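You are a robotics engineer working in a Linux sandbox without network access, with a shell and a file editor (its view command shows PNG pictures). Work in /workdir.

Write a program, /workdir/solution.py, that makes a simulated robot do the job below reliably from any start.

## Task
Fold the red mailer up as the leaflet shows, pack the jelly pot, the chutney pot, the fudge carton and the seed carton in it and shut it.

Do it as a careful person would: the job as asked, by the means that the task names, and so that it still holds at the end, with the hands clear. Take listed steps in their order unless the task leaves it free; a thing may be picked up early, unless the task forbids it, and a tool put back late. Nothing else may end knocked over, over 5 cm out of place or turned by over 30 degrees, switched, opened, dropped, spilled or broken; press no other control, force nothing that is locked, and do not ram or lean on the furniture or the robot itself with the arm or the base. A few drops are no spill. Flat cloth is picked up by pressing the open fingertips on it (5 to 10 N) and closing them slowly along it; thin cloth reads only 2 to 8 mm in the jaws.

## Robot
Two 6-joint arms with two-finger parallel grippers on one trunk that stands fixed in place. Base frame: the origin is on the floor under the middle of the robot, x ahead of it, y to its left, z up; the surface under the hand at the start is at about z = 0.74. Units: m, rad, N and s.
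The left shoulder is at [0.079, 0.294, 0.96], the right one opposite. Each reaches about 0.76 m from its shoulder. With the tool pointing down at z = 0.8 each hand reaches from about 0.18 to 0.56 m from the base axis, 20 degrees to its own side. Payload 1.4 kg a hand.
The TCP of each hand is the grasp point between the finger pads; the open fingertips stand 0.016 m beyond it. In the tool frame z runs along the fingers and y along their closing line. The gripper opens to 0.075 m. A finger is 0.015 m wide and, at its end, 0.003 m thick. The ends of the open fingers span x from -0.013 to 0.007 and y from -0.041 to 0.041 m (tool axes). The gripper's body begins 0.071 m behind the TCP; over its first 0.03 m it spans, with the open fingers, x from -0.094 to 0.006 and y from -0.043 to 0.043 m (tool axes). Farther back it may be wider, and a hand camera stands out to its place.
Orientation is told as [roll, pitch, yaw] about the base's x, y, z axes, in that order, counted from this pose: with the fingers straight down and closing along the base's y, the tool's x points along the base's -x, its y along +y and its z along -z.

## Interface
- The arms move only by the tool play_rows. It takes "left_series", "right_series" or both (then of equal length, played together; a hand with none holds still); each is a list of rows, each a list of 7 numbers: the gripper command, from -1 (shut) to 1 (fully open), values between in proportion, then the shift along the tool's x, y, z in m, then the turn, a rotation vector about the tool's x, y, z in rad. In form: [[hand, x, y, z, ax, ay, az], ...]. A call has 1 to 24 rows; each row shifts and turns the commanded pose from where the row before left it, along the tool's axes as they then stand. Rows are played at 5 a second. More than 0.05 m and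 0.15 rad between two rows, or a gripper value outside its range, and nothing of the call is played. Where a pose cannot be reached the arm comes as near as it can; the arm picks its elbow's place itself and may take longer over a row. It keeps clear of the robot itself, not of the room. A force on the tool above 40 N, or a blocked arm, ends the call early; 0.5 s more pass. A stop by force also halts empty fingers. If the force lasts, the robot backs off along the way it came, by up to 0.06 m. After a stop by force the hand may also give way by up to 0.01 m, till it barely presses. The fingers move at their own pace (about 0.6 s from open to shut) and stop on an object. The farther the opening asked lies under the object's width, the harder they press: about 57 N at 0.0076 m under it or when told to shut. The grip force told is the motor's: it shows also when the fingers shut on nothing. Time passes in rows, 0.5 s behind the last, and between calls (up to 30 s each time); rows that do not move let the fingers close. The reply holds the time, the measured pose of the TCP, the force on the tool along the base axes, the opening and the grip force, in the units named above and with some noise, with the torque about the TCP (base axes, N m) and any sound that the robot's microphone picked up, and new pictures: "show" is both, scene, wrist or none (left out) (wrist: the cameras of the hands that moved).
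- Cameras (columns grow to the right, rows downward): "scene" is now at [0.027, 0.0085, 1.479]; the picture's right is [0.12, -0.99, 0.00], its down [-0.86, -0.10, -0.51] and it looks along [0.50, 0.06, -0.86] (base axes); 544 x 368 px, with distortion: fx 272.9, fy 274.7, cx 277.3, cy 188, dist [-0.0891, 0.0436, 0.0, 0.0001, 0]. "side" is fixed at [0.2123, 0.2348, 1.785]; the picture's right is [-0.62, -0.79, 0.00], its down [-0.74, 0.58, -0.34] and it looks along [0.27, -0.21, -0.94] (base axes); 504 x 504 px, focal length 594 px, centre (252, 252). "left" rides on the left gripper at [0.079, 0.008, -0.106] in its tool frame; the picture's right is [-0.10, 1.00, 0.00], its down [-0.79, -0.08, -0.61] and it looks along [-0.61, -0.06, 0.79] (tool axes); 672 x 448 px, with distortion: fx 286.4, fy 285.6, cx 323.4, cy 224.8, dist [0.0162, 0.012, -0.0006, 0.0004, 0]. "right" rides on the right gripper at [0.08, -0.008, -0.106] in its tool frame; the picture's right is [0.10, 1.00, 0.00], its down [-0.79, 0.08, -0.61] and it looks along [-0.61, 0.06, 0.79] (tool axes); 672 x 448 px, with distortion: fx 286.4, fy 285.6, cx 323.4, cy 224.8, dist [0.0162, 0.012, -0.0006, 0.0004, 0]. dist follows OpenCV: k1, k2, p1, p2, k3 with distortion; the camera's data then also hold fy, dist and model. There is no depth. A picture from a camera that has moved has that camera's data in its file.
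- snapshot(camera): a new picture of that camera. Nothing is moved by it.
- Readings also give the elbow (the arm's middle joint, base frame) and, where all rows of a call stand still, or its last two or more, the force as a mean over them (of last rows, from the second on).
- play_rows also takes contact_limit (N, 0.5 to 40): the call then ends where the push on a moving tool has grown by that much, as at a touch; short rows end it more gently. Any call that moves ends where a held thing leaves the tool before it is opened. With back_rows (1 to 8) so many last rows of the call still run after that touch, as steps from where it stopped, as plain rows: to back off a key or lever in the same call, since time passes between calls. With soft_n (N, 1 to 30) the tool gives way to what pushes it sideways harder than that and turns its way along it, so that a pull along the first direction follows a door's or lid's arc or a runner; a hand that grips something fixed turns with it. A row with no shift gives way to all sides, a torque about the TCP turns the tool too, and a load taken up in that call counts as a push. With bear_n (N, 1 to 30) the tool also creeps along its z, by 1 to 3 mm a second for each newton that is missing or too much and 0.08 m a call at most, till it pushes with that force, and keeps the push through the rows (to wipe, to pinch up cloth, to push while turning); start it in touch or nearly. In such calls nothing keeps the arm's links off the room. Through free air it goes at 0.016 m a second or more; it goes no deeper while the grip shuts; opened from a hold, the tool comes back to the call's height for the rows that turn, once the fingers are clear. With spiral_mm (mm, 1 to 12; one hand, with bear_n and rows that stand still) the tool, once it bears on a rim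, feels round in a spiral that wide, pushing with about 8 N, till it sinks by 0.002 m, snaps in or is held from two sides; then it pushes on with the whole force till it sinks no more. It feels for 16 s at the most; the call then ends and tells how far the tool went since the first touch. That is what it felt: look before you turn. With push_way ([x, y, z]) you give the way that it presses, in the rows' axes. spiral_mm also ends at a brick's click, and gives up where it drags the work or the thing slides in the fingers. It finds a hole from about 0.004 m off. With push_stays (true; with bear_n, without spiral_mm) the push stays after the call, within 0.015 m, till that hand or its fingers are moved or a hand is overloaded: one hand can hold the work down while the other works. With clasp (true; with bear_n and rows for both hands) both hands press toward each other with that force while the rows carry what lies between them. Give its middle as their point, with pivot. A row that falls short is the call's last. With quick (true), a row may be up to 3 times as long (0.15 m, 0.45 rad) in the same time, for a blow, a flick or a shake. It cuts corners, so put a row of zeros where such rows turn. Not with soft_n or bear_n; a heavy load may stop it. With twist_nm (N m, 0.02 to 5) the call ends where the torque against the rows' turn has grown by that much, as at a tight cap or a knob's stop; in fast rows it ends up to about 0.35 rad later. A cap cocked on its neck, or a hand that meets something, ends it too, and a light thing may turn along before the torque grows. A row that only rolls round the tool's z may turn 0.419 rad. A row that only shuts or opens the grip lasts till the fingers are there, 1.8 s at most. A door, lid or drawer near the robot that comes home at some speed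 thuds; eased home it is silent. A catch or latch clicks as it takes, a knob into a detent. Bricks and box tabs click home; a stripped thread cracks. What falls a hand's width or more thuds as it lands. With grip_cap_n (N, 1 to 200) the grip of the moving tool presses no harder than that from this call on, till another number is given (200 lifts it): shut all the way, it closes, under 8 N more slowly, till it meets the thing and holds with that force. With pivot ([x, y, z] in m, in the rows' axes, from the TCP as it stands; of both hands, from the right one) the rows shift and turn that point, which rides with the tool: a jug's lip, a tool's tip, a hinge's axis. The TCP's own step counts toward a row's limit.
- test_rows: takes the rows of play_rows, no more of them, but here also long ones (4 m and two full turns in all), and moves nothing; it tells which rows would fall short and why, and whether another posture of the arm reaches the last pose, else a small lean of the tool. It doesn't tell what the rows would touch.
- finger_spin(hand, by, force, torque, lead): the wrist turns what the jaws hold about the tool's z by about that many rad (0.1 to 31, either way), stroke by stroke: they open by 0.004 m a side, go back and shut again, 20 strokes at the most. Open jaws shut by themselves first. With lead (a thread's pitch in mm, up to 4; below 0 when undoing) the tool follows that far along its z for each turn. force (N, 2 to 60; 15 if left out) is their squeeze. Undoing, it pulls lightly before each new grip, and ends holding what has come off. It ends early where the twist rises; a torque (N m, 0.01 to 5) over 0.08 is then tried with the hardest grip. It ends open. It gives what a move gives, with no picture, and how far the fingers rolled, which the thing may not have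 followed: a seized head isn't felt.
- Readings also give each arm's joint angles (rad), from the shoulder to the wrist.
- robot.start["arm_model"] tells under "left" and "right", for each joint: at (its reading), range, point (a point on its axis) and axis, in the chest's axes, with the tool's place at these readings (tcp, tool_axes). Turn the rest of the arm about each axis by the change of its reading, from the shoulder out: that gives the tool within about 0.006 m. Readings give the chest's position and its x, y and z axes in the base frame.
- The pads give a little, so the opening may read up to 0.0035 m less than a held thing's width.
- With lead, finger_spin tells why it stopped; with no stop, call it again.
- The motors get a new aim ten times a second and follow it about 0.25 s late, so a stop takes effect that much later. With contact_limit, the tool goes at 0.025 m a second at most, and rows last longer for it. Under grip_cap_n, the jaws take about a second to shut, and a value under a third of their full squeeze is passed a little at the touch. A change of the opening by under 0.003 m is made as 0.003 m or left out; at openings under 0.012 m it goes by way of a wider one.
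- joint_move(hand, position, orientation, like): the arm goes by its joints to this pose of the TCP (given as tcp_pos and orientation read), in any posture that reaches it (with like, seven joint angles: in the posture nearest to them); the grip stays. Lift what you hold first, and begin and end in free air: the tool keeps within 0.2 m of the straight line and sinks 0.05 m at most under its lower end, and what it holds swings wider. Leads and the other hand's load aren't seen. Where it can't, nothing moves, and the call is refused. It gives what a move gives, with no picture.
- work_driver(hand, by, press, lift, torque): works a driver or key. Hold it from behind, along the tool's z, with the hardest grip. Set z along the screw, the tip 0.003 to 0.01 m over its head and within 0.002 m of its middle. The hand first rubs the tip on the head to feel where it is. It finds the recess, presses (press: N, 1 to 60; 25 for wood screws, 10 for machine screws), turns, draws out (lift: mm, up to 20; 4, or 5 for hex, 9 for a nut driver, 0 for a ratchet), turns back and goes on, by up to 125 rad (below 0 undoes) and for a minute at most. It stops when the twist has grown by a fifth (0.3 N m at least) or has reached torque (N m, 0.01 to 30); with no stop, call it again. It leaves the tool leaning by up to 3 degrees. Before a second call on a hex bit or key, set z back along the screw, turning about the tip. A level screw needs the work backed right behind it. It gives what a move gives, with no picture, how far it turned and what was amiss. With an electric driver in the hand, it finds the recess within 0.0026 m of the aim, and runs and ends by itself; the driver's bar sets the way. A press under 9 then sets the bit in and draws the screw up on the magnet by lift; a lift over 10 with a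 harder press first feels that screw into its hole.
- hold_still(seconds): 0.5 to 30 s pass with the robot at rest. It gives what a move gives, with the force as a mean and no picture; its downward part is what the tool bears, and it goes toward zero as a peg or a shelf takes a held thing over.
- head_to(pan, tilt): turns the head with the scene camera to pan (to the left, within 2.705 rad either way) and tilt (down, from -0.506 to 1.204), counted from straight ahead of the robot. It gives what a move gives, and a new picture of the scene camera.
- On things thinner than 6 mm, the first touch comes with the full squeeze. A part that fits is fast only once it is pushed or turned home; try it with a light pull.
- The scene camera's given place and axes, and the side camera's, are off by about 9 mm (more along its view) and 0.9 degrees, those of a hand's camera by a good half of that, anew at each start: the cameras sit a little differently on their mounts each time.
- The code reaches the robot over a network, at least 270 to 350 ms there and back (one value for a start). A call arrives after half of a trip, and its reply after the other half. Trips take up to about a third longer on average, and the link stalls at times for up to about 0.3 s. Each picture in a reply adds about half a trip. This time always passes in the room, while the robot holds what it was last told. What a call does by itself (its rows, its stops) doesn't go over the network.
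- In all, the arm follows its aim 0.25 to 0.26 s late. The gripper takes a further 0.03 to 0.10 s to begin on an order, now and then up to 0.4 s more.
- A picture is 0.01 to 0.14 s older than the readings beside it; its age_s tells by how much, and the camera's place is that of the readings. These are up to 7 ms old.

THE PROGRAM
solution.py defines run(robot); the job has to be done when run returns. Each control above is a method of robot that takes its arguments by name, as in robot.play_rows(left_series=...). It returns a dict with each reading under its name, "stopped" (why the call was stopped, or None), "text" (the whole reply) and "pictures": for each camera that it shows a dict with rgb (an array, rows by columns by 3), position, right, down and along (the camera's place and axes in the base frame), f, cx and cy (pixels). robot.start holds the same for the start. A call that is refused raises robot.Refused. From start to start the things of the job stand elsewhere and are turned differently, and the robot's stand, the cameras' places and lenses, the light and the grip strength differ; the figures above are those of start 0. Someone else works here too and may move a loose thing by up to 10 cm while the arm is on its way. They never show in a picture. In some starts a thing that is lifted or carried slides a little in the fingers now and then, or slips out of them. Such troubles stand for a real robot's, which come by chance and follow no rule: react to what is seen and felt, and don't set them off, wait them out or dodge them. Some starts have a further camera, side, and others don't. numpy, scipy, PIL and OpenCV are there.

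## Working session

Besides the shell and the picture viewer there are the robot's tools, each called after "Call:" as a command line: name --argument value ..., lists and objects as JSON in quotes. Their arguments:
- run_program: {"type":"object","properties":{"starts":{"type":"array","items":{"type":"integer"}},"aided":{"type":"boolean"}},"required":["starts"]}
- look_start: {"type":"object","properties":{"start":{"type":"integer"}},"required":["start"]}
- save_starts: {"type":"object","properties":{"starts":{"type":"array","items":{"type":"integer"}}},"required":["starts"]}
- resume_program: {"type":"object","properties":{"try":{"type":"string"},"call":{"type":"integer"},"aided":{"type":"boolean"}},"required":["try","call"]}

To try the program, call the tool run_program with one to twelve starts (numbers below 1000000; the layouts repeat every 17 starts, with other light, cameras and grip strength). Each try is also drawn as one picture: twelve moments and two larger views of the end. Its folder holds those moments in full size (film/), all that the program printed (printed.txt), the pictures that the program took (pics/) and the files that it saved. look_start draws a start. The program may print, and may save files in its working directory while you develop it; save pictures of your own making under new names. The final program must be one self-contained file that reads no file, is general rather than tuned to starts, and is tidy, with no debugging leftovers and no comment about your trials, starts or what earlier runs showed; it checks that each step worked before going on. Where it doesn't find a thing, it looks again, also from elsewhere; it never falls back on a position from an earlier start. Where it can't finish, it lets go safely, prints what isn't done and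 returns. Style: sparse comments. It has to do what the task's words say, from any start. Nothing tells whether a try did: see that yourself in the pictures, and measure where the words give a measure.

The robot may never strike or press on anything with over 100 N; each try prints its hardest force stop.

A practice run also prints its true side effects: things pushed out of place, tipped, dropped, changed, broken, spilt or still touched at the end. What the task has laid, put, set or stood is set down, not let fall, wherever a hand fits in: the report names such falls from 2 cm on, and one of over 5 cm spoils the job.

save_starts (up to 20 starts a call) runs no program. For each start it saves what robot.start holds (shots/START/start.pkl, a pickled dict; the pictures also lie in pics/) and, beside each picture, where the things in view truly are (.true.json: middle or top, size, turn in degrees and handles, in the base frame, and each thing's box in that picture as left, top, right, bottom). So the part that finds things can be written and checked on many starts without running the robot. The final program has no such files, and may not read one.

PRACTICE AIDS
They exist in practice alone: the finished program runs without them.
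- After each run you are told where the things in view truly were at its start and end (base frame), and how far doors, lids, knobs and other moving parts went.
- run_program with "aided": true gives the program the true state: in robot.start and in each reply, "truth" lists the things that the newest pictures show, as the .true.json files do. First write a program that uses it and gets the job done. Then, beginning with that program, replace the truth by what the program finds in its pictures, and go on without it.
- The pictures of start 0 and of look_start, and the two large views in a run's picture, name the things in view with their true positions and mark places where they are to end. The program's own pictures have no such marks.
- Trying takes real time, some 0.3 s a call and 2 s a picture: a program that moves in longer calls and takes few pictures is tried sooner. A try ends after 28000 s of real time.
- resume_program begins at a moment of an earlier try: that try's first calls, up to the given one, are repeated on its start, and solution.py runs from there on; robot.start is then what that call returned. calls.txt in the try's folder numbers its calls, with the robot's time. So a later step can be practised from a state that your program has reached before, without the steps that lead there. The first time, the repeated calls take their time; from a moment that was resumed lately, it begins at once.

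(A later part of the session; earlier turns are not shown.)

```bash
cd /workdir && cat src/motion.py src/plan.py src/job.py
```

```text
TIP = vec(0, 0, .016)
OPEN = .075
PLAY = np.radians([.18, .04, .03, .03, .05, .07])
LEAD = np.radians([.17, .6, .4, .28, .37, .3]) + PLAY


def sd(deg):
    return np.sin(np.radians(deg))


def cd(deg):
    return np.cos(np.radians(deg))


def tool(tip, along, camera, at=TIP):
    """The TCP pose that puts the hand's point `at` on tip, with the fingers along and the camera toward camera."""
    z = unit(along)
    x = unit(camera - z * (z @ camera))
    R = np.c_[x, np.cross(z, x), z]
    return tip - R @ at, R


class Trouble(Exception):
    pass


class Arms:
    """Plays ways, lists of (position, axes) or (position, axes, opening), leading each joint by its friction."""

    def __init__(self, robot):
        self.robot, self.now = robot, robot.start
        self.aim, self.sent, self.lead = {}, {}, {}
        for hand in SIDE:
            self.anew(hand)
        self.gap = {h: min(OPEN, self.opening(h)) for h in SIDE}

    def anew(self, hand):
        self.lead[hand] = np.zeros(6)
        self.aim[hand], self.sent[hand] = self.pose(hand), self.reading(hand)

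    def reading(self, hand):
        return (np.array(self.now[hand + '_tcp_pos'], float),
                Rot.from_euler('xyz', self.now[hand + '_orientation']).as_matrix() @ R0)

    def joints(self, hand):
        return ik(hand, *self.reading(hand), off=AS_TOLD)[0] - PLAY * self.lead[hand] / LEAD

    def pose(self, hand):
        return fk(hand, self.joints(hand))

    def point(self, hand, at=TIP):
        p, R = self.pose(hand)
        return p + R @ at

    def opening(self, hand):
        return self.now[hand + '_finger_gap']

    def _steps(self, ways, step, turn):
        at = {h: (*self.aim[h], self.gap[h]) for h in ways}
        out = {h: [] for h in ways}
        for k in range(max(len(w) for w in ways.values())):
            to = {h: (*w[min(k, len(w) - 1)], at[h][2])[:3] for h, w in ways.items()}
            spin = {h: logr(at[h][1].T @ to[h][1]) for h in ways}
            n = max(max(np.linalg.norm(to[h][0] - at[h][0]) / step, np.linalg.norm(spin[h]) / turn) for h in ways)
            n = max(1, int(np.ceil(n - 1e-6)))
            for h in ways:
                (p, R, _), (p1, R1, gap) = at[h], to[h]
                a, b = p + R @ TIP, p1 + R1 @ TIP
                for f in np.arange(1, n + 1) / n:
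                    Rf = R @ rotv(spin[h] * f)
                    out[h].append((a + (b - a) * f - Rf @ TIP, Rf, gap))
            at = to
        return out

    def _row(self, hand, p, R, gap):
        q = ik(hand, p, R)[0]
        self.lead[hand] = np.clip(self.lead[hand] + np.clip(2 * (q - ik(hand, *self.aim[hand])[0]), -LEAD, LEAD), -LEAD, LEAD)
        (p0, A), (p1, B) = self.sent[hand], fk(hand, q + self.lead[hand], off=AS_TOLD)
        shift, spin = [v * min(1, most / (np.linalg.norm(v) + 1e-9)) for v, most in ((A.T @ (p1 - p0), .049), (logr(A.T @ B), .148))]
        self.aim[hand], self.gap[hand], self.sent[hand] = (p, R), gap, (p0 + A @ shift, A @ rotv(spin))
        return [float(a) for a in (np.clip(2 * gap / OPEN - 1, -1, 1), *shift, *spin)]

    def play(self, ways, step=.033, turn=.125, carrying=False, **options):
        """True if every row was played."""
        steps, k = self._steps(ways, step, turn), 0
        while k < len(next(iter(steps.values()))):
            series = {h + '_series': [self._row(h, *r) for r in rows[k:k + 24]] for h, rows in steps.items()}
            self.now = self.robot.play_rows(**series, **options)
            k += 24
            if self.now['stopped'] or 'out of reach' in self.now['text']:
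                for h in ways:
                    self.anew(h)
                slip = re.search(r'in row (\d+)[^:]*: the held thing left', self.now['text'])
                if carrying or not slip:
                    return False
                k += int(slip[1]) - 25
        return True

    def settle(self, *hands, within=.002, **options):
        """Makes up, in free air, for what the hands stand off their aims."""
        for _ in range(2):
            off = {h: self.aim[h] for h in hands
                   if np.linalg.norm(self.aim[h][0] + self.aim[h][1] @ TIP - self.point(h)) > within}
            if not off:
                return
            for h in off:
                self.aim[h], self.sent[h] = self.pose(h), fk(h, self.joints(h) + self.lead[h], off=AS_TOLD)
            self.play({h: [to, to] for h, to in off.items()}, **options)

    def move(self, hand, *way, **options):
        return self.play({hand: list(way)}, **options)

    def swing(self, hand, *corners):
        """A way through sets of joint angles, along which the joints turn evenly."""
        q0, way = ik(hand, *self.aim[hand])[0], []
        for q1 in corners:
            Q = np.linspace(q0, q1, 9)
            p, R = fk(hand, Q)
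            steps = np.linalg.norm(np.diff(p, axis=0), axis=1) / .031, [np.linalg.norm(logr(A.T @ B)) / .12 for A, B in zip(R, R[1:])]
            way += list(zip(*fk(hand, np.linspace(q0, q1, int(8 * np.max(steps)) + 2)[1:]))) + [fk(hand, q1)]
            q0 = q1
        return way

    def raised(self, hand, by):
        p, R = self.pose(hand)
        return p + UP * by, R

    def lacking(self, hand, tip):
        """The force that would bring the fingertips from where they are to tip."""
        J = jacobian(hand, self.joints(hand), self.point(hand))[:3]
        return np.linalg.solve(J / KP @ J.T + np.eye(3) / 1500, tip - self.point(hand))

    def push(self, hand):
        """The force that the fingertips put on things, from how far the joints lag."""
        q = self.joints(hand)
        trust = 1 / vec(.45, 1.2, .6, .07, .07, .05)
        J = jacobian(hand, q, self.point(hand))[:3].T * trust[:, None]
        return np.linalg.lstsq(J, KP * (ik(hand, *self.sent[hand], off=AS_TOLD)[0] - self.lead[hand] - q) * trust, rcond=None)[0]


# Solids are boxes with rounded edges: middle, axes, half sizes, rounding.
TOP = (vec(.6, 0, TABLE - .1), np.eye(3), vec(.45, .9, .1), 0)
TRUNK = (vec(.03, 0, .885), np.eye(3), vec(.13, .4, .045), .012)
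NEIGHBOURS = [(vec(.5, s * .95, TABLE), np.eye(3), vec(.5, .28, .15), 0) for s in (1, -1)]
LINKS = ((2, 3, .045), (3, 4, .04))
LEVER = vec(.42, .42, .36, .25, .2, .12)
MARGIN = .02


def bounds(points, R, rounding=0.):
    low, high = (points @ R).min(0), (points @ R).max(0)
    return R @ (low + high) / 2, R, (high - low) / 2, rounding


def panel_solids(m):
    out = {}
    for name, (R, t) in frames(m.ang).items():
        flat = np.array([(u, v, w) for u, v in PANELS[name][3] for w in (0, CARD)])
        out[name] = bounds(m.world(flat @ R.T + t), m.R @ R)
    return out


def good_solid(name, at, yaw):
    size = vec(*GOODS[name][0])
    return at + UP * size[2] / 2, rz(yaw), size / 2, 0


def leaflet_solid(foot):
    across = unit(np.r_[foot[1] - foot[0], 0])
    slope = unit(np.cross(across, UP) + UP)
    ends = np.c_[foot, [TABLE, TABLE]] + np.outer((-.02, .02), across)
    return bounds(np.r_[ends, ends + .35 * slope], np.c_[slope, across, np.cross(slope, across)], .004)


def arm_solids(hand, q, gap):
    """An arm as the other one must avoid it; the robot itself keeps the two further apart than they could be."""
    p, R, links = fk(hand, q, True)
    out = [bounds(hull, R, .004 if k < 4 else .018) for k, hull in enumerate(hand_hulls(p, R, gap))]
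    for i, j, radius in ((1, 2, .05), *LINKS):
        along = unit(links[j][0] - links[i][0])
        axes = np.c_[along, links[1][1], np.cross(along, links[1][1])]
        out.append(bounds(np.array([links[i][0], links[j][0]]), axes, radius + .018))
    return out


def hand_points(gap):
    out = []
    for hull in hand_hulls(np.zeros(3), np.eye(3), gap):
        grid = hull.reshape(2, 2, 2, 3)
        for axis in range(3):
            ends = np.moveaxis(grid, axis, 0)
            n = int(np.linalg.norm(ends[1] - ends[0], axis=-1).max() / .027) + 2
            grid = np.moveaxis(np.linspace(ends[0], ends[1], n), 0, axis)
        out.append(grid.reshape(-1, 3))
    return np.vstack(out)


class Space:
    """The room that a hand has among solids; load: points of what it holds, in the tool's frame."""

    def __init__(self, hand, gap, solids, load=()):
        self.hand, self.points = hand, np.vstack([hand_points(gap), *load])
        self.radii = np.r_[np.full(len(self.points), .002), np.repeat([r for *_, r in LINKS], 6)]
        self.middle, self.axes, self.half, self.rounding = map(np.array, zip(*solids))

    def gaps(self, Q):
        """The distance from each solid, for each set of joint angles."""
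        p, R, links = fk(self.hand, Q, True)
        arm = [np.linspace(links[i][0], links[j][0], 6, axis=1) for i, j, _ in LINKS]
        pts = np.concatenate([p[:, None] + self.points @ R.transpose(0, 2, 1), *arm], 1).astype(np.float32)
        out = []
        for middle, axes, half in zip(self.middle, self.axes, self.half):
            beyond = np.maximum(np.abs((pts - middle) @ axes) - half, 0)
            out.append((np.sqrt(np.einsum('...i,...i', beyond, beyond)) - self.radii).min(1))
        return np.array(out).T - self.rounding

    def room(self, *poses):
        """The least room, in m, that the hand has at these poses; a joint's end counts too."""
        Q, free = zip(*[ik(self.hand, *pose[:2]) for pose in poses])
        return min(self.gaps(np.array(Q)).min(), .2 * (min(free) - .02))

    def route(self, q0, q1):
        """The corners of a short free way in joint space, or None. Near its ends it may pass closer."""
        hand, ends, rng = self.hand, np.array([q0, q1]), np.random.default_rng(0)
        tight, tips = self.gaps(ends), fk(hand, ends)[0]
        tight = np.minimum(.7 * tight, tight - .001)

        def between(a, b, step):
            return np.linspace(a, b, int(np.linalg.norm((b - a) * LEVER) / step) + 2)[1:]

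        def toward(a, b):
            """The free part of the straight way from a to b, and whether that is all of it."""
            Q = between(a, b, .012)
            gone = np.linalg.norm(fk(hand, Q)[0][:, None] - tips, axis=2)
            free = (self.gaps(Q) > np.minimum((tight + .25 * gone[..., None]).min(1), MARGIN)).all(1)
            return (Q, True) if free.all() else (Q[:max(0, free.argmin() - 1)], False)

        def grow(tree, target):
            way = min(tree, key=lambda way: np.linalg.norm((way[-1] - target) * LEVER))
            Q, there = toward(way[-1], target)
            tree += [way + [q] for q in Q[::-1][::5][::-1]]
            return there

        def shortened(way):
            out, left = way[:1], [q for a, b in zip(way, way[1:]) for q in between(a, b, .04)]
            while left:
                k = next((k for k in range(len(left) - 1, 0, -1) if toward(out[-1], left[k])[1]), 0)
                out, left = out + [left[k]], left[k + 1:]
            return out

        if toward(q0, q1)[1]:
            return [q1]
        trees = [[q0]], [[q1]]
        backs = [(k, *ik(hand, p + way * d, R)) for d in (.05, .11, .18) for k, (p, R) in enumerate(zip(*fk(hand, ends)))
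                 for way in (UP, -R[:, 2], vec(0, SIDE[hand], .3))]
        spread = np.linspace(.05, .2, 300)[:, None] * (1, .7, .7, .7, .7, .4) / LEVER
        Q = q0 + (q1 - q0) * rng.uniform(0, 1, (300, 1)) + rng.normal(0, spread)
        Q = np.clip(Q, np.maximum(Q_LO + .06, (-9, -9, .55, -9, -9, -9)), Q_HI - .06)
        for k, target in [(k, q) for k, q, room in backs if room > .03] + [(i % 2, q) for i, q in enumerate(Q)]:
            grow(trees[k], target)
            if grow(trees[1 - k], trees[k][-1][-1]):
                return shortened(shortened(trees[0][-1] + trees[1][-1][-2::-1])[::-1])[-2::-1]
        return None


OTHER = {'left': 'right', 'right': 'left'}
# The fingertips' x, y toward the hand's side and height; where the fingers come from (0: that side, 90: the robot),
# their tilt, and where the camera points.
ASIDE = (.24, .54, .22, 150, 12, 150)
SURVEY = ((.33, .17, .19, 0, 0, 90), (.42, .2, .17, 20, 15, 0), (.4, .2, .1, 0, 40, 0), (.42, -.02, .11, 10, 45, 0),
          (.38, 0, .1, 20, 15, 10), (.36, .15, .12, 45, 30, 45), (.43, -.03, .12, 70, 35, 70), (.41, .03, .1, 90, 28, 90),
          (.38, .13, .11, 90, 25, 90), (.37, .16, .09, 0, 45, 90), (.44, .14, .1, 10, 25, 60), (.27, .2, .1, 10, 10, 10))


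def leaning(out, tilt):
    """The direction of fingers that come from the side `out`, tilted from the vertical."""
    return -out * sd(tilt) - UP * cd(tilt)


def stance(hand, x, y, z, source, tilt, camera):
    out, camera = [vec(-sd(a), SIDE[hand] * cd(a), 0) for a in (source, camera)]
    return tool(vec(x, SIDE[hand] * y, TABLE + z), leaning(out, tilt), camera)


class Job:
    def __init__(self, robot):
        self.robot, self.arms = robot, Arms(robot)
        self.box, self.table, self.goods, self.packed = None, None, {}, []

    def view(self, camera):
        return View(camera, self.robot.snapshot(camera=camera)['pictures'][camera], self.arms)

    def wait(self, seconds):
        self.arms.now = self.robot.hold_still(seconds=seconds)

    def pose(self, tip, along, camera, at=TIP):
        """A hand pose given in the mailer's frame."""
        m = self.box
        return tool(m.world(tip), m.R @ np.asarray(along, float), m.R @ np.asarray(camera, float), at)

    def space(self, hand, gap=None, without=(), load=()):
        a, other = self.arms, OTHER[hand]
        things = {name: good_solid(name, *place) for name, place in self.goods.items()}
        things.update(panel_solids(self.box) if self.box else {})
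        solids = [TOP, TRUNK, *NEIGHBOURS] + [solid for name, solid in things.items() if name not in without]
        solids += [leaflet_solid(self.table.foot)] if self.table else []
        solids += arm_solids(other, a.joints(other), a.opening(other)) if other not in without else []
        return Space(hand, a.opening(hand) if gap is None else gap, solids, load)

    def travel(self, hand, pose, **known):
        """Takes the hand to a pose round all that stands in the way. Its fingers close first, or open last."""
        a = self.arms
        gap = min(a.gap[hand], pose[2]) if len(pose) > 2 else a.gap[hand]
        for _ in range(2):
            corners = self.space(hand, None if 'load' in known else gap, **known).route(a.joints(hand), ik(hand, *pose[:2])[0])
            if corners is None:
                raise Trouble(f'the {hand} hand finds no free way')
            way = [(*p, gap) for p in [a.aim[hand]] * (gap < a.gap[hand] - .02) + a.swing(hand, *corners)]
            if a.move(hand, *way, *[pose] * (3 if len(pose) > 2 and pose[2] > gap + .003 else 1), carrying='load' in known):
                return
            if 'load' in known:
                break
        raise Trouble(f'the {hand} hand was stopped on its way')

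    def until(self, done, act, failure, tries=3):
        for _ in range(tries):
            if done():
                return
            act()
        if not done():
            raise Trouble(failure)

    def views(self):
        near = [hand for hand in SIDE if np.linalg.norm(self.arms.point(hand) - self.box.o) < .4]
        return [self.view(camera) for camera in ['scene'] + near]

    def look_at_blank(self):
        views = self.views()
        for guess in (self.box, find_blank(views[0]) or self.box):
            m = fit(guess, views[:1], dict(x=.04, y=.04, yaw=15), (30, 16, 8, 4))
            m = fit(m, views, dict(x=.01, y=.01, yaw=3))
            print('blank', m.hits.sum(), m.tried.sum())  #D
            if m.hits.sum() > max(60, .4 * m.tried.sum()):
                self.box = m
                return
        self.aside()
        view = self.overview()
        self.box = fit(self.box, [view], dict(x=.02, y=.02, yaw=4))

    def aside(self, *hands):
        for hand in hands or SIDE:
            self.travel(hand, stance(hand, *ASIDE))

    def overview(self):
        """Finds the flat blank and the table with the head's camera."""
        for pan, tilt in ((0, 1.), (.3, 1.1), (-.3, .85)):
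            self.robot.head_to(pan=pan, tilt=tilt)
            view = self.view('scene')
            blank = find_blank(view)
            if blank:
                self.box, self.table = blank, Table(view)
                return view
        raise Trouble('the flat mailer is not to be seen')

    def calibrate(self):
        """Finds the errors of arms and cameras from many views of the flat blank."""
        self.aside()
        for _ in range(3):
            views, before = [self.overview()], self.box
            for hand in SIDE:
                for place in SURVEY:
                    pose = (*stance(hand, *place), OPEN)
                    if self.space(hand, OPEN).room(pose) > .005:
                        self.travel(hand, pose)
                        views.append(self.view(hand))
                self.aside(hand)
            views.append(self.overview())
            if np.linalg.norm(self.box.o - before.o) > .012 or abs(wrap(self.box.yaw - before.yaw, 180)) > 5:
                continue
            tips = {hand: fingertips([v for v in views if v.name == hand]) for hand in SIDE}
            tips = {hand: px for hand, px in tips.items() if px is not None}
            self.box = fit(self.box, views, dict(x=.03, y=.03, yaw=4), (48, 32, 20, 12, 6, 3), tips)
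            for hand in SIDE:
                self.arms.anew(hand)
            if self.box.hits.sum() > .45 * self.box.tried.sum():
                self.table = Table(views[-1])
                return
        raise Trouble('the cameras do not agree on where the mailer is')
```

```bash
cd /workdir && cat src/goods.py src/drag.py src/fold.py
```

```text
GRASP = vec(-.002, 0, .008)
# Each good's place in the tray and the tilt of the fingers that set it there.
SLOTS_IN_TRAY = {'jelly pot': ((-.046, .027), 33), 'chutney pot': ((-.046, -.02), 25),
                 'fudge carton': ((.052, .004), 28), 'seed carton': ((.003, .004), 28)}


def gripping(name, at, heading, tilt, up=0.):
    """The hand at a good that stands on `at`, its fingers pointing toward heading and its camera back."""
    ahead = vec(cd(heading), sd(heading), 0)
    return tool(at + UP * (.004 + .45 * GOODS[name][0][2] + up), leaning(-ahead, tilt), -ahead, GRASP)


def bearing(hand, at):
    return np.degrees(np.arctan2(at[1] - .3 * SIDE[hand], at[0] - .06))


class Handling(Job):
    def find_goods(self, *wanted):
        """Looks for the goods that are not packed yet, from further places while a wanted one is missing."""
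        names, self.goods = [name for name in GOODS if name not in self.packed], {}
        looks = [('scene', None)] + [(hand, (x, y, .18, 90, tilt, 90)) for x, y, tilt in ((.36, .42, 5), (.5, .25, 15), (.3, .2, 0)) for hand in SIDE]
        for camera, place in looks:
            if place:
                self.travel(camera, (*stance(camera, *place), OPEN))
            for name, (at, yaw) in find_goods(self.view(camera), self.table, names).items():
                if all(np.linalg.norm(at - other) > .036 for other, _ in self.goods.values()):
                    self.goods.setdefault(name, (at, yaw))
            if place:
                self.aside(camera)
            if all(name in self.goods for name in wanted or names):
                return
        raise Trouble('not to be seen: ' + ', '.join(name for name in names if name not in self.goods))

    def grips(self, name, tilts, crosswise=False):
        """The ways to grip a good, best first: hand, heading, tilt and the width between the jaws."""
        (at, yaw), (length, width, _), out = self.goods[name], GOODS[name][0], []
        hand = 'left' if at[1] > 0 else 'right'
        radial = bearing(hand, at)
        if 'pot' in name:
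            ways = [(radial + turn, width) for turn in range(-105, 106, 15)]
        else:
            ways = [(yaw + turn, length if turn % 180 else width) for turn in range(0, 360, 90 if crosswise else 180)]
        for heading, size in ways:
            space = self.space(hand, min(OPEN, size + .028), without=(name,))
            for tilt in tilts:
                room = space.room(*[gripping(name, at, heading, tilt, up) for up in (.012, .04, .07)])
                if room > .003:
                    out.append((min(room, .012) - 4e-5 * (abs(wrap(heading - radial, 180)) + abs(tilt - 20)) - .3 * (size - width), hand, heading, tilt, size))
        return [way[1:] for way in sorted(out, reverse=True)]

    def take(self, name, hand, heading, tilt, size):
        """True if the good is in the hand and lifted; False if it was not where it had been seen."""
        a, (at, yaw), gap = self.arms, self.goods[name], min(OPEN, size + .028)
        self.travel(hand, (*gripping(name, at, heading, tilt, .06), gap))
        miss, at, turned = match_good(self.view(hand), name, at)
        turn = wrap(turned - yaw, 90)
        print(name, 'miss', miss, at - self.goods[name][0], turn, heading, tilt)  #D
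        if miss > .35 or abs(turn) > 12 or np.abs(at - self.goods[name][0]).max() > .017:
            return False
        self.goods[name] = at, yaw + turn

        def over(up, gap):
            return (*gripping(name, at, heading + turn, tilt, up), gap)

        a.move(hand, over(.045, gap))
        a.settle(hand)
        if a.move(hand, over(0, gap), over(0, gap), step=.015):
            a.move(hand, *[over(0, 0)] * 3, grip_cap_n=14)
            say(self, 'gripped', [hand])  #D
            if abs(a.opening(hand) - size) < .006 and a.move(hand, over(.025, 0), over(.025, 0), step=.015, carrying=True):
                del self.goods[name]
                return True
        a.move(hand, *[(*a.pose(hand), OPEN)] * 3, over(.07, OPEN), grip_cap_n=200)
        return False

    def carry(self, name, hand, tilt, size, at, heading, high):
        """Sets the held good down on `at`, coming from that high. True if it stayed in the hand till then."""
        a, (length, width, height) = self.arms, GOODS[name][0]
        p, R = gripping(name, np.zeros(3), 0, tilt)
        load = [(vec(x * (length + width - size), y * size, z * height) / 2 - p) @ R for x in (-1, 0, 1) for y in (-1, 0, 1) for z in (0, 2)]

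        def over(up, gap=0.):
            return (*gripping(name, at, heading, tilt, up), gap)

        try:
            self.travel(hand, over(high), load=load)
        except Trouble:
            if a.opening(hand) > size - .012:
                raise
        a.settle(hand, carrying=True)
        held = a.opening(hand) > size - .012 and a.move(hand, over(.015), over(-.002), over(-.002), step=.015, carrying=True)
        say(self, 'down', [hand])  #D
        a.move(hand, *[(*a.pose(hand), size + .009)] * 3, grip_cap_n=200)
        a.move(hand, a.raised(hand, max(high + .015, .05) if held else .01), step=.025)
        return held

    def in_the_way(self, at):
        return (at[0] < .66 and abs(at[1]) < .425) or np.linalg.norm(at - self.box.o) < .34

    def parking(self, name, hand, tilt, size):
        """A free place at the side, and the hand's heading there."""
        start, width, out = self.goods[name][0], GOODS[name][0][1], []
        space = self.space(hand, size + .009, without=(name,))
        for x in np.arange(.3, .56, .025):
            for y in np.arange(.45, .58, .025):
                at = vec(x, y * SIDE[hand], TABLE)
                free = min([.11] + [np.linalg.norm(at - other) for n, (other, _) in self.goods.items() if n != name])
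                if self.table.holds(at, .055) and not self.in_the_way(at) and free > .085:
                    for turn in (0, -25, 25) if size == width else (-90, 90, -65, 65):
                        heading = bearing(hand, at) + turn
                        cost = np.linalg.norm(at - (.4, .46 * SIDE[hand], TABLE)) + .2 * np.linalg.norm(at - start) - 2 * free + 1e-3 * abs(turn)
                        out.append((cost, at, heading))
        for _, at, heading in sorted(out, key=lambda o: o[0]):
            if space.room(*[gripping(name, at, heading, tilt, up) for up in (.012, .05)]) > .006:
                return at, heading
        return None

    def park(self, name):
        """Moves a good to the side, where it is easy to take again."""
        for hand, heading, tilt, size in self.grips(name, (10, 20, 30, 40, 47, 0, -30), crosswise=True):
            place = self.parking(name, hand, tilt, size)
            if place:
                if self.take(name, hand, heading, tilt, size):
                    self.carry(name, hand, tilt, size, *place, .025)
                self.aside(hand)
                return True
        return False

    def make_room(self):
        for _ in range(10):
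            self.look_at_blank()
            self.find_goods()
            names = [name for name, (at, _) in self.goods.items() if self.in_the_way(at)]
            if not names:
                return
            if not any(self.park(name) for name in sorted(names, key=lambda n: -abs(self.goods[n][0][1]))):
                break
        raise Trouble('the goods cannot be moved out of the way')


def _blank_depth(cell=.002):
    mask = np.zeros((260, 260), np.uint8)
    for *_, poly in PANELS.values():
        cv2.fillPoly(mask, [np.round((poly + (.26, .16)) / cell).astype(np.int32)], 1)
    return cv2.distanceTransform(mask, cv2.DIST_L2, 5) * cell


DEPTH = _blank_depth()


def depth_on_blank(uv):
    i = np.clip(np.round((uv[..., :2] + (.26, .16)) / .002).astype(int), 0, 259)
    return DEPTH[i[..., 1], i[..., 0]]


def pressing(hand, tip):
    out = vec(tip[0] - .06, tip[1] - .3 * SIDE[hand], 0)
    far = np.clip((np.linalg.norm(out) - .4) / .15, 0, 1)
    return tool(tip, vec(0, -.25 * SIDE[hand], -1) + .5 * far * unit(out), -U)


class Dragging(Handling):
    def overlap(self, m):
        """How far a flat blank would reach into the leaflet."""
        rim = m.world(EDGE_AT)
        return (rim[:, 0] - self.table.far(rim[:, 1])).max()

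    def strokes(self, shift, turn):
        """Two fingertip paths that drag the blank by shift and turn; the tips slip, so they go twice as far."""
        m, n = self.box, 6
        grid = np.array([(u, v, 0) for u in np.arange(-.21, .22, .02) for v in np.arange(-.1, .28, .02)])
        path = [m.world(grid[depth_on_blank(grid) > .012])]
        ok = np.ones(len(path[0]), bool)
        for i in range(n):
            o = m.o + shift * i / n
            path.append((path[-1] - o) @ rz(2 * turn / n).T + o + 2 * shift / n)
            after = Mailer(m.o + shift * (i + 1) / n, m.yaw + turn * (i + 1) / n)
            ok &= depth_on_blank(after.local(path[-1])) > .015
        path = np.array(path)
        ok &= self.table.holds(path, .02).all(0) & (np.linalg.norm(path[-1] - path[0], axis=1) < .2)
        can = {}
        for hand in SIDE:
            space = self.space(hand, 0, without=(*NAMES, OTHER[hand]))
            can[hand] = path[:, [k for k in np.flatnonzero(ok) if (path[:, k, 1] * SIDE[hand]).min() > -.15 and
                                 space.room(*[pressing(hand, p + UP * .03) for p in path[::3, k]]) > .012]]
            if not can[hand].size:
                return None
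        d = can['left'][:, :, None] - can['right'][:, None]
        apart = np.linalg.norm(d, axis=3).min(0)
        centre = np.linalg.norm((can['left'][0, :, None] + can['right'][0, None]) / 2 - m.world((0, .05, 0)), axis=2)
        score = np.where((d[..., 1].min(0) > .12) & (apart > .17), np.minimum(apart, .26) - .5 * centre, -1)
        i, j = np.unravel_index(score.argmax(), score.shape)
        return None if score[i, j] < 0 else {'left': can['left'][:, i], 'right': can['right'][:, j]}

    def drag(self):
        """Drags the flat blank to the middle, with its lid toward the left or the right."""
        a, yaw = self.arms, 0 if abs(wrap(self.box.yaw, 180)) < 90 else 180
        goal = Mailer((.395, -.02 * cd(yaw), TABLE), yaw)
        goal = goal.moved(x=min(0, -self.overlap(goal) - .01))
        for _ in range(14):
            m = self.box
            shift, turn = goal.o - m.o, wrap(yaw - m.yaw, 180)
            say(self, f'drag {shift} {turn:.0f}', [])  #D
            if np.linalg.norm(shift) < .012 and abs(turn) < 4:
                return
            for part in (1, .75, .55, .4, .3, .2, .12):
                over = max(self.overlap(m.moved(*shift[:2] * part * f, turn * part * f)) + .008 for f in (.5, .75, 1))
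                step = shift * part - U * max(0, 1.5 * over)
                paths = self.strokes(step, turn * part)
                if paths:
                    break
            else:
                raise Trouble('no way to drag the blank')
            a.play({h: a.swing(h, ik(h, *pressing(h, p[0] + UP * .05))[0]) + [(*pressing(h, p[0] + UP * .03), 0)] * 2 for h, p in paths.items()})
            ways = {}
            for h, p in paths.items():
                end = p[-1] + .012 * unit(p[-1] - p[-2])
                ways[h] = [pressing(h, q - UP * .009) for q in (*p[:-1], end)] + [pressing(h, p[-1] + UP * .07)]
            a.play(ways, step=.015)
            self.box = m.moved(*step[:2], turn * part)
            self.look_at_blank()
        raise Trouble('the blank does not come into place')


def behind(out, hinge, r, angle, off=0.):
    """A point at r from a hinge of the base, off behind a wall that stands at this angle."""
    return out * (hinge + r * cd(angle) + off * sd(angle)) + UP * (CARD / 2 + r * sd(angle) - off * cd(angle))


class Folding(Dragging):
    """Raises the front and back walls while the blank lies crosswise."""

    def crosswise(self):
        """The hand at the front wall, the hand at the lid, and the way to the robot in the mailer's frame."""
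        return ('right', 'left', -U) if cd(self.box.yaw) > 0 else ('left', 'right', U)

    def pad(self, out, side, tip, tilt, gap=.07, forward=0, finger=1):
        """The open hand with its outer (1) or inner (-1) fingertip at tip."""
        along = leaning(out, tilt) * cd(forward) - side * sd(forward)
        return (*self.pose(tip + finger * (UP * sd(tilt) - out * cd(tilt)) * gap / 2, along, side), gap)

    def pushing(self, hand, pose, tip, force):
        """The command for a pose in which the hand pushes at tip with that force, both in the mailer's frame."""
        return (*loaded(hand, *pose[:2], self.box.world(tip), self.box.R @ force), *pose[2:])

    def finger(self, hand, tip, along, camera, force=0 * U):
        return self.pushing(hand, (*self.pose(tip, along, camera), 0), tip, force)

    def hold(self, hand, tip, along, camera, force=17, high=.04):
        a = self.arms
        self.travel(hand, self.finger(hand, tip + UP * high, along, camera))
        a.move(hand, self.pose(tip + UP * (high - .025), along, camera))
        a.settle(hand)
        a.move(hand, self.pose(tip, along, camera), self.finger(hand, tip, along, camera, -UP * force), step=.01)
        say(self, 'hold', [hand])  #D

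    def release(self, hand, by=.05):
        a = self.arms
        a.move(hand, a.raised(hand, .004), a.raised(hand, by), step=.02)

    def on_panel(self, name, point, **angles):
        """Where a point of the flat blank is with hinges at these angles, and its panel's turn."""
        R, shift = frames({**self.box.ang, **angles})[name]
        return R @ np.asarray(point, float) + shift, R

    def at_flap(self, hand, name, at, angle, along, camera):
        """The shut hand behind the point `at` of a flap that stands at this angle."""
        return self.finger(hand, self.on_panel(name, (*at, -.0035), **{name: angle})[0], along, camera)

    def bend(self, hand, name, at, force, stages, seconds):
        """Folds a flap through stages (angle, fingers, camera), pushing harder where the hand falls behind,
        lets the crease take a set, and backs off as the flap springs back."""
        a, m, extra = self.arms, self.box, np.zeros(3)
        for angle, *turn in stages + stages[-1:]:
            tip, R = self.on_panel(name, (*at, -.0035), **{name: angle})
            bent = np.clip((angle - m.ang[name]) / (12 + m.ang[name] / 2), 0, 1)
            a.move(hand, self.finger(hand, tip, *turn, R[:, 2] * force * bent + extra), step=.012)
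            say(self, f'{name} {angle} {np.round(tip * 1e3)}', [hand])  #D
            extra += .8 * a.lacking(hand, m.world(tip)) @ m.R * (bent > 0)
            extra *= min(1, (force + 1.5) / (np.linalg.norm(extra) + 1e-9))
        self.wait(seconds)
        a.move(hand, *[self.at_flap(hand, name, at, *stage) for stage in stages[::-1] if stage[0] > stages[-1][0] / 2 - 22], step=.02)

    def tuck_end(self):
        return self.on_panel('tuck', (0, .2845, 0))[0]

    def prise(self):
        """Lifts the lid by friction on its far edge till its creases keep it off the table."""
        a, (_, hand, near) = self.arms, self.crosswise()

        def at(beyond, angle, up, along=0., down=0.):
            tip = behind(V, .059, .2255 + beyond, angle, CARD / 2) + UP * up
            return self.pushing(hand, self.pad(V, near, tip, 11 - 1.2 * angle), tip, -along * (V * cd(angle) + UP * sd(angle)) - down * UP)

        self.travel(hand, at(.012, 0, .04))
        a.move(hand, at(.012, 0, .012))
        a.settle(hand)
        a.move(hand, *[at(.012, 0, 0, down=3)] * 2, step=.006)
        floor = self.box.local(a.point(hand))[2] - .035 * sd(11)
        a.move(hand, at(-.012, 0, floor, down=2), at(-.005, 0, floor, along=6, down=2.5), step=.006)
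        say(self, 'push', [hand])  #D
        a.move(hand, *[at(-.005, x, 0, along=6) for x in np.linspace(0, 32, 9)], step=.012)
        say(self, 'up', [hand])  #D
        self.wait(3)
        a.move(hand, at(.025, 32, 0), step=.02)
        self.look(back=3, lid=2)
        say(self, 'prised', [hand])  #D

    def raise_lid(self):
        a, (f, b, near) = self.arms, self.crosswise()
        self.hold(f, vec(0, -.025, CARD), leaning(-V, 47), near)
        self.look()
        self.until(lambda: self.tuck_end()[2] > .009, self.prise, 'the lid does not come off the table')
        self.travel(b, self.pad(V, near, V * .31 + UP * .04, 48))
        a.move(b, self.pad(V, near, V * .303 + UP * .012, 48))
        a.settle(b)
        a.move(b, *[self.pad(V, near, vec(0, v, .004), 48) for v in (.303, .25)], step=.008)
        say(self, 'under', [b])  #D
        arc = [self.pad(V, near, behind(V, .059, .19, x, .003), min(48, 98 - .8 * x)) for x in range(10, 91, 10)]
        a.move(b, *arc, step=.025)
        self.wait(4)
        say(self, 'raised', [b])  #D
        a.move(b, *arc[:3:-1], self.pad(V, near, behind(V, .059, .26, 45), 45), step=.025)
        self.release(f, .03)
        self.look(back=33, lid=10)
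        say(self, 'out', [b])  #D

    def see_saw(self):
        """Tips the blank by its lid to get a finger under the front wall."""
        a, (f, b, near) = self.arms, self.crosswise()

        def on_lid(angle):
            return self.finger(b, behind(V, .059, .15, angle, -.005), leaning(V, 25) - .2 * near, near)

        def low(v, z):
            return self.finger(f, near * .022 + vec(0, v, z), leaning(-V, 55), near)

        self.travel(f, low(-.15, .03))
        a.move(f, low(-.15, .012))
        self.travel(b, on_lid(self.box.ang['back'] + 40))
        a.move(b, *[on_lid(x) for x in (60, 45, 30, 15)], step=.015)
        say(self, 'tipped')  #D
        a.move(f, low(-.085, .008), step=.015)
        a.move(b, *[on_lid(x) for x in (30, 50, 75)], step=.015)
        self.look(base=15)

    def front_wall(self):
        a, (f, b, near) = self.arms, self.crosswise()
        turn, u = (leaning(-V, 55), near), .022 * near[0]
        if self.box.ang['front'] < 30:
            self.see_saw()
        else:
            self.travel(f, self.at_flap(f, 'front', (u, -.14), 20, *turn))
        self.hold(b, vec(u, .003, CARD), leaning(V, 25) - .15 * near, near, high=.06)
        self.look(base=0, front=max(30, self.box.ang['front']))
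        a.move(f, self.at_flap(f, 'front', (u, -.103), 18, *turn), step=.012)
        self.bend(f, 'front', (u, -.103), 5.3, [(x, *turn) for x in (35, 52, 69, 86, 103, 120, 138)], 6)
        a.move(f, self.at_flap(f, 'front', (u, -.15), 40, *turn))
        self.release(b, .09)
        self.look(front=81)
        say(self, 'front')  #D

    def back_wall(self):
        a, (f, b, near) = self.arms, self.crosswise()

        def stages(*angles):
            return [(x, leaning(V, np.clip(125 - .8 * x, 15, 55)), near) for x in angles]

        def under(r, angle):
            return self.at_flap(b, 'back', (0, .059 + r), *stages(angle)[0])

        def block(v, z):
            return self.finger(f, near * .022 + vec(0, v, z), leaning(-V, 55), near)

        if self.box.ang['back'] < 43:
            self.travel(b, under(.25, 22))
            a.move(b, under(.13, 30))
            self.look(base=0)
            self.hold(f, vec(0, .01, CARD), leaning(-V, 25) - .15 * near, near, high=.06)
            self.look(base=0)
            self.bend(b, 'back', (0, .149), 2.4, stages(45, 62, 78, 92, 104), 3)
            self.release(f, .08)
            self.look(back=50)
        else:
            self.travel(b, under(.11, self.box.ang['back'] - 20))
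        self.travel(f, block(-.095, .02))
        a.move(f, block(-.066, .008))
        say(self, 'block')  #D
        self.bend(b, 'back', (0, .117), 3.8, stages(55, 72, 89, 106, 123, 139), 8)
        a.play({b: [under(.11, 50)], f: [block(-.12, .04)]})
        self.look(back=83, lid=8)
        say(self, 'back')  #D

    def end_walls(self):
        self.until(lambda: self.box.ang['back'] > 26, self.raise_lid, 'the lid does not stay up')
        self.until(lambda: self.box.ang['front'] > 72, self.front_wall, 'the front wall does not stay up')
        self.until(lambda: self.box.ang['back'] > 72, self.back_wall, 'the back wall does not stay up')
```

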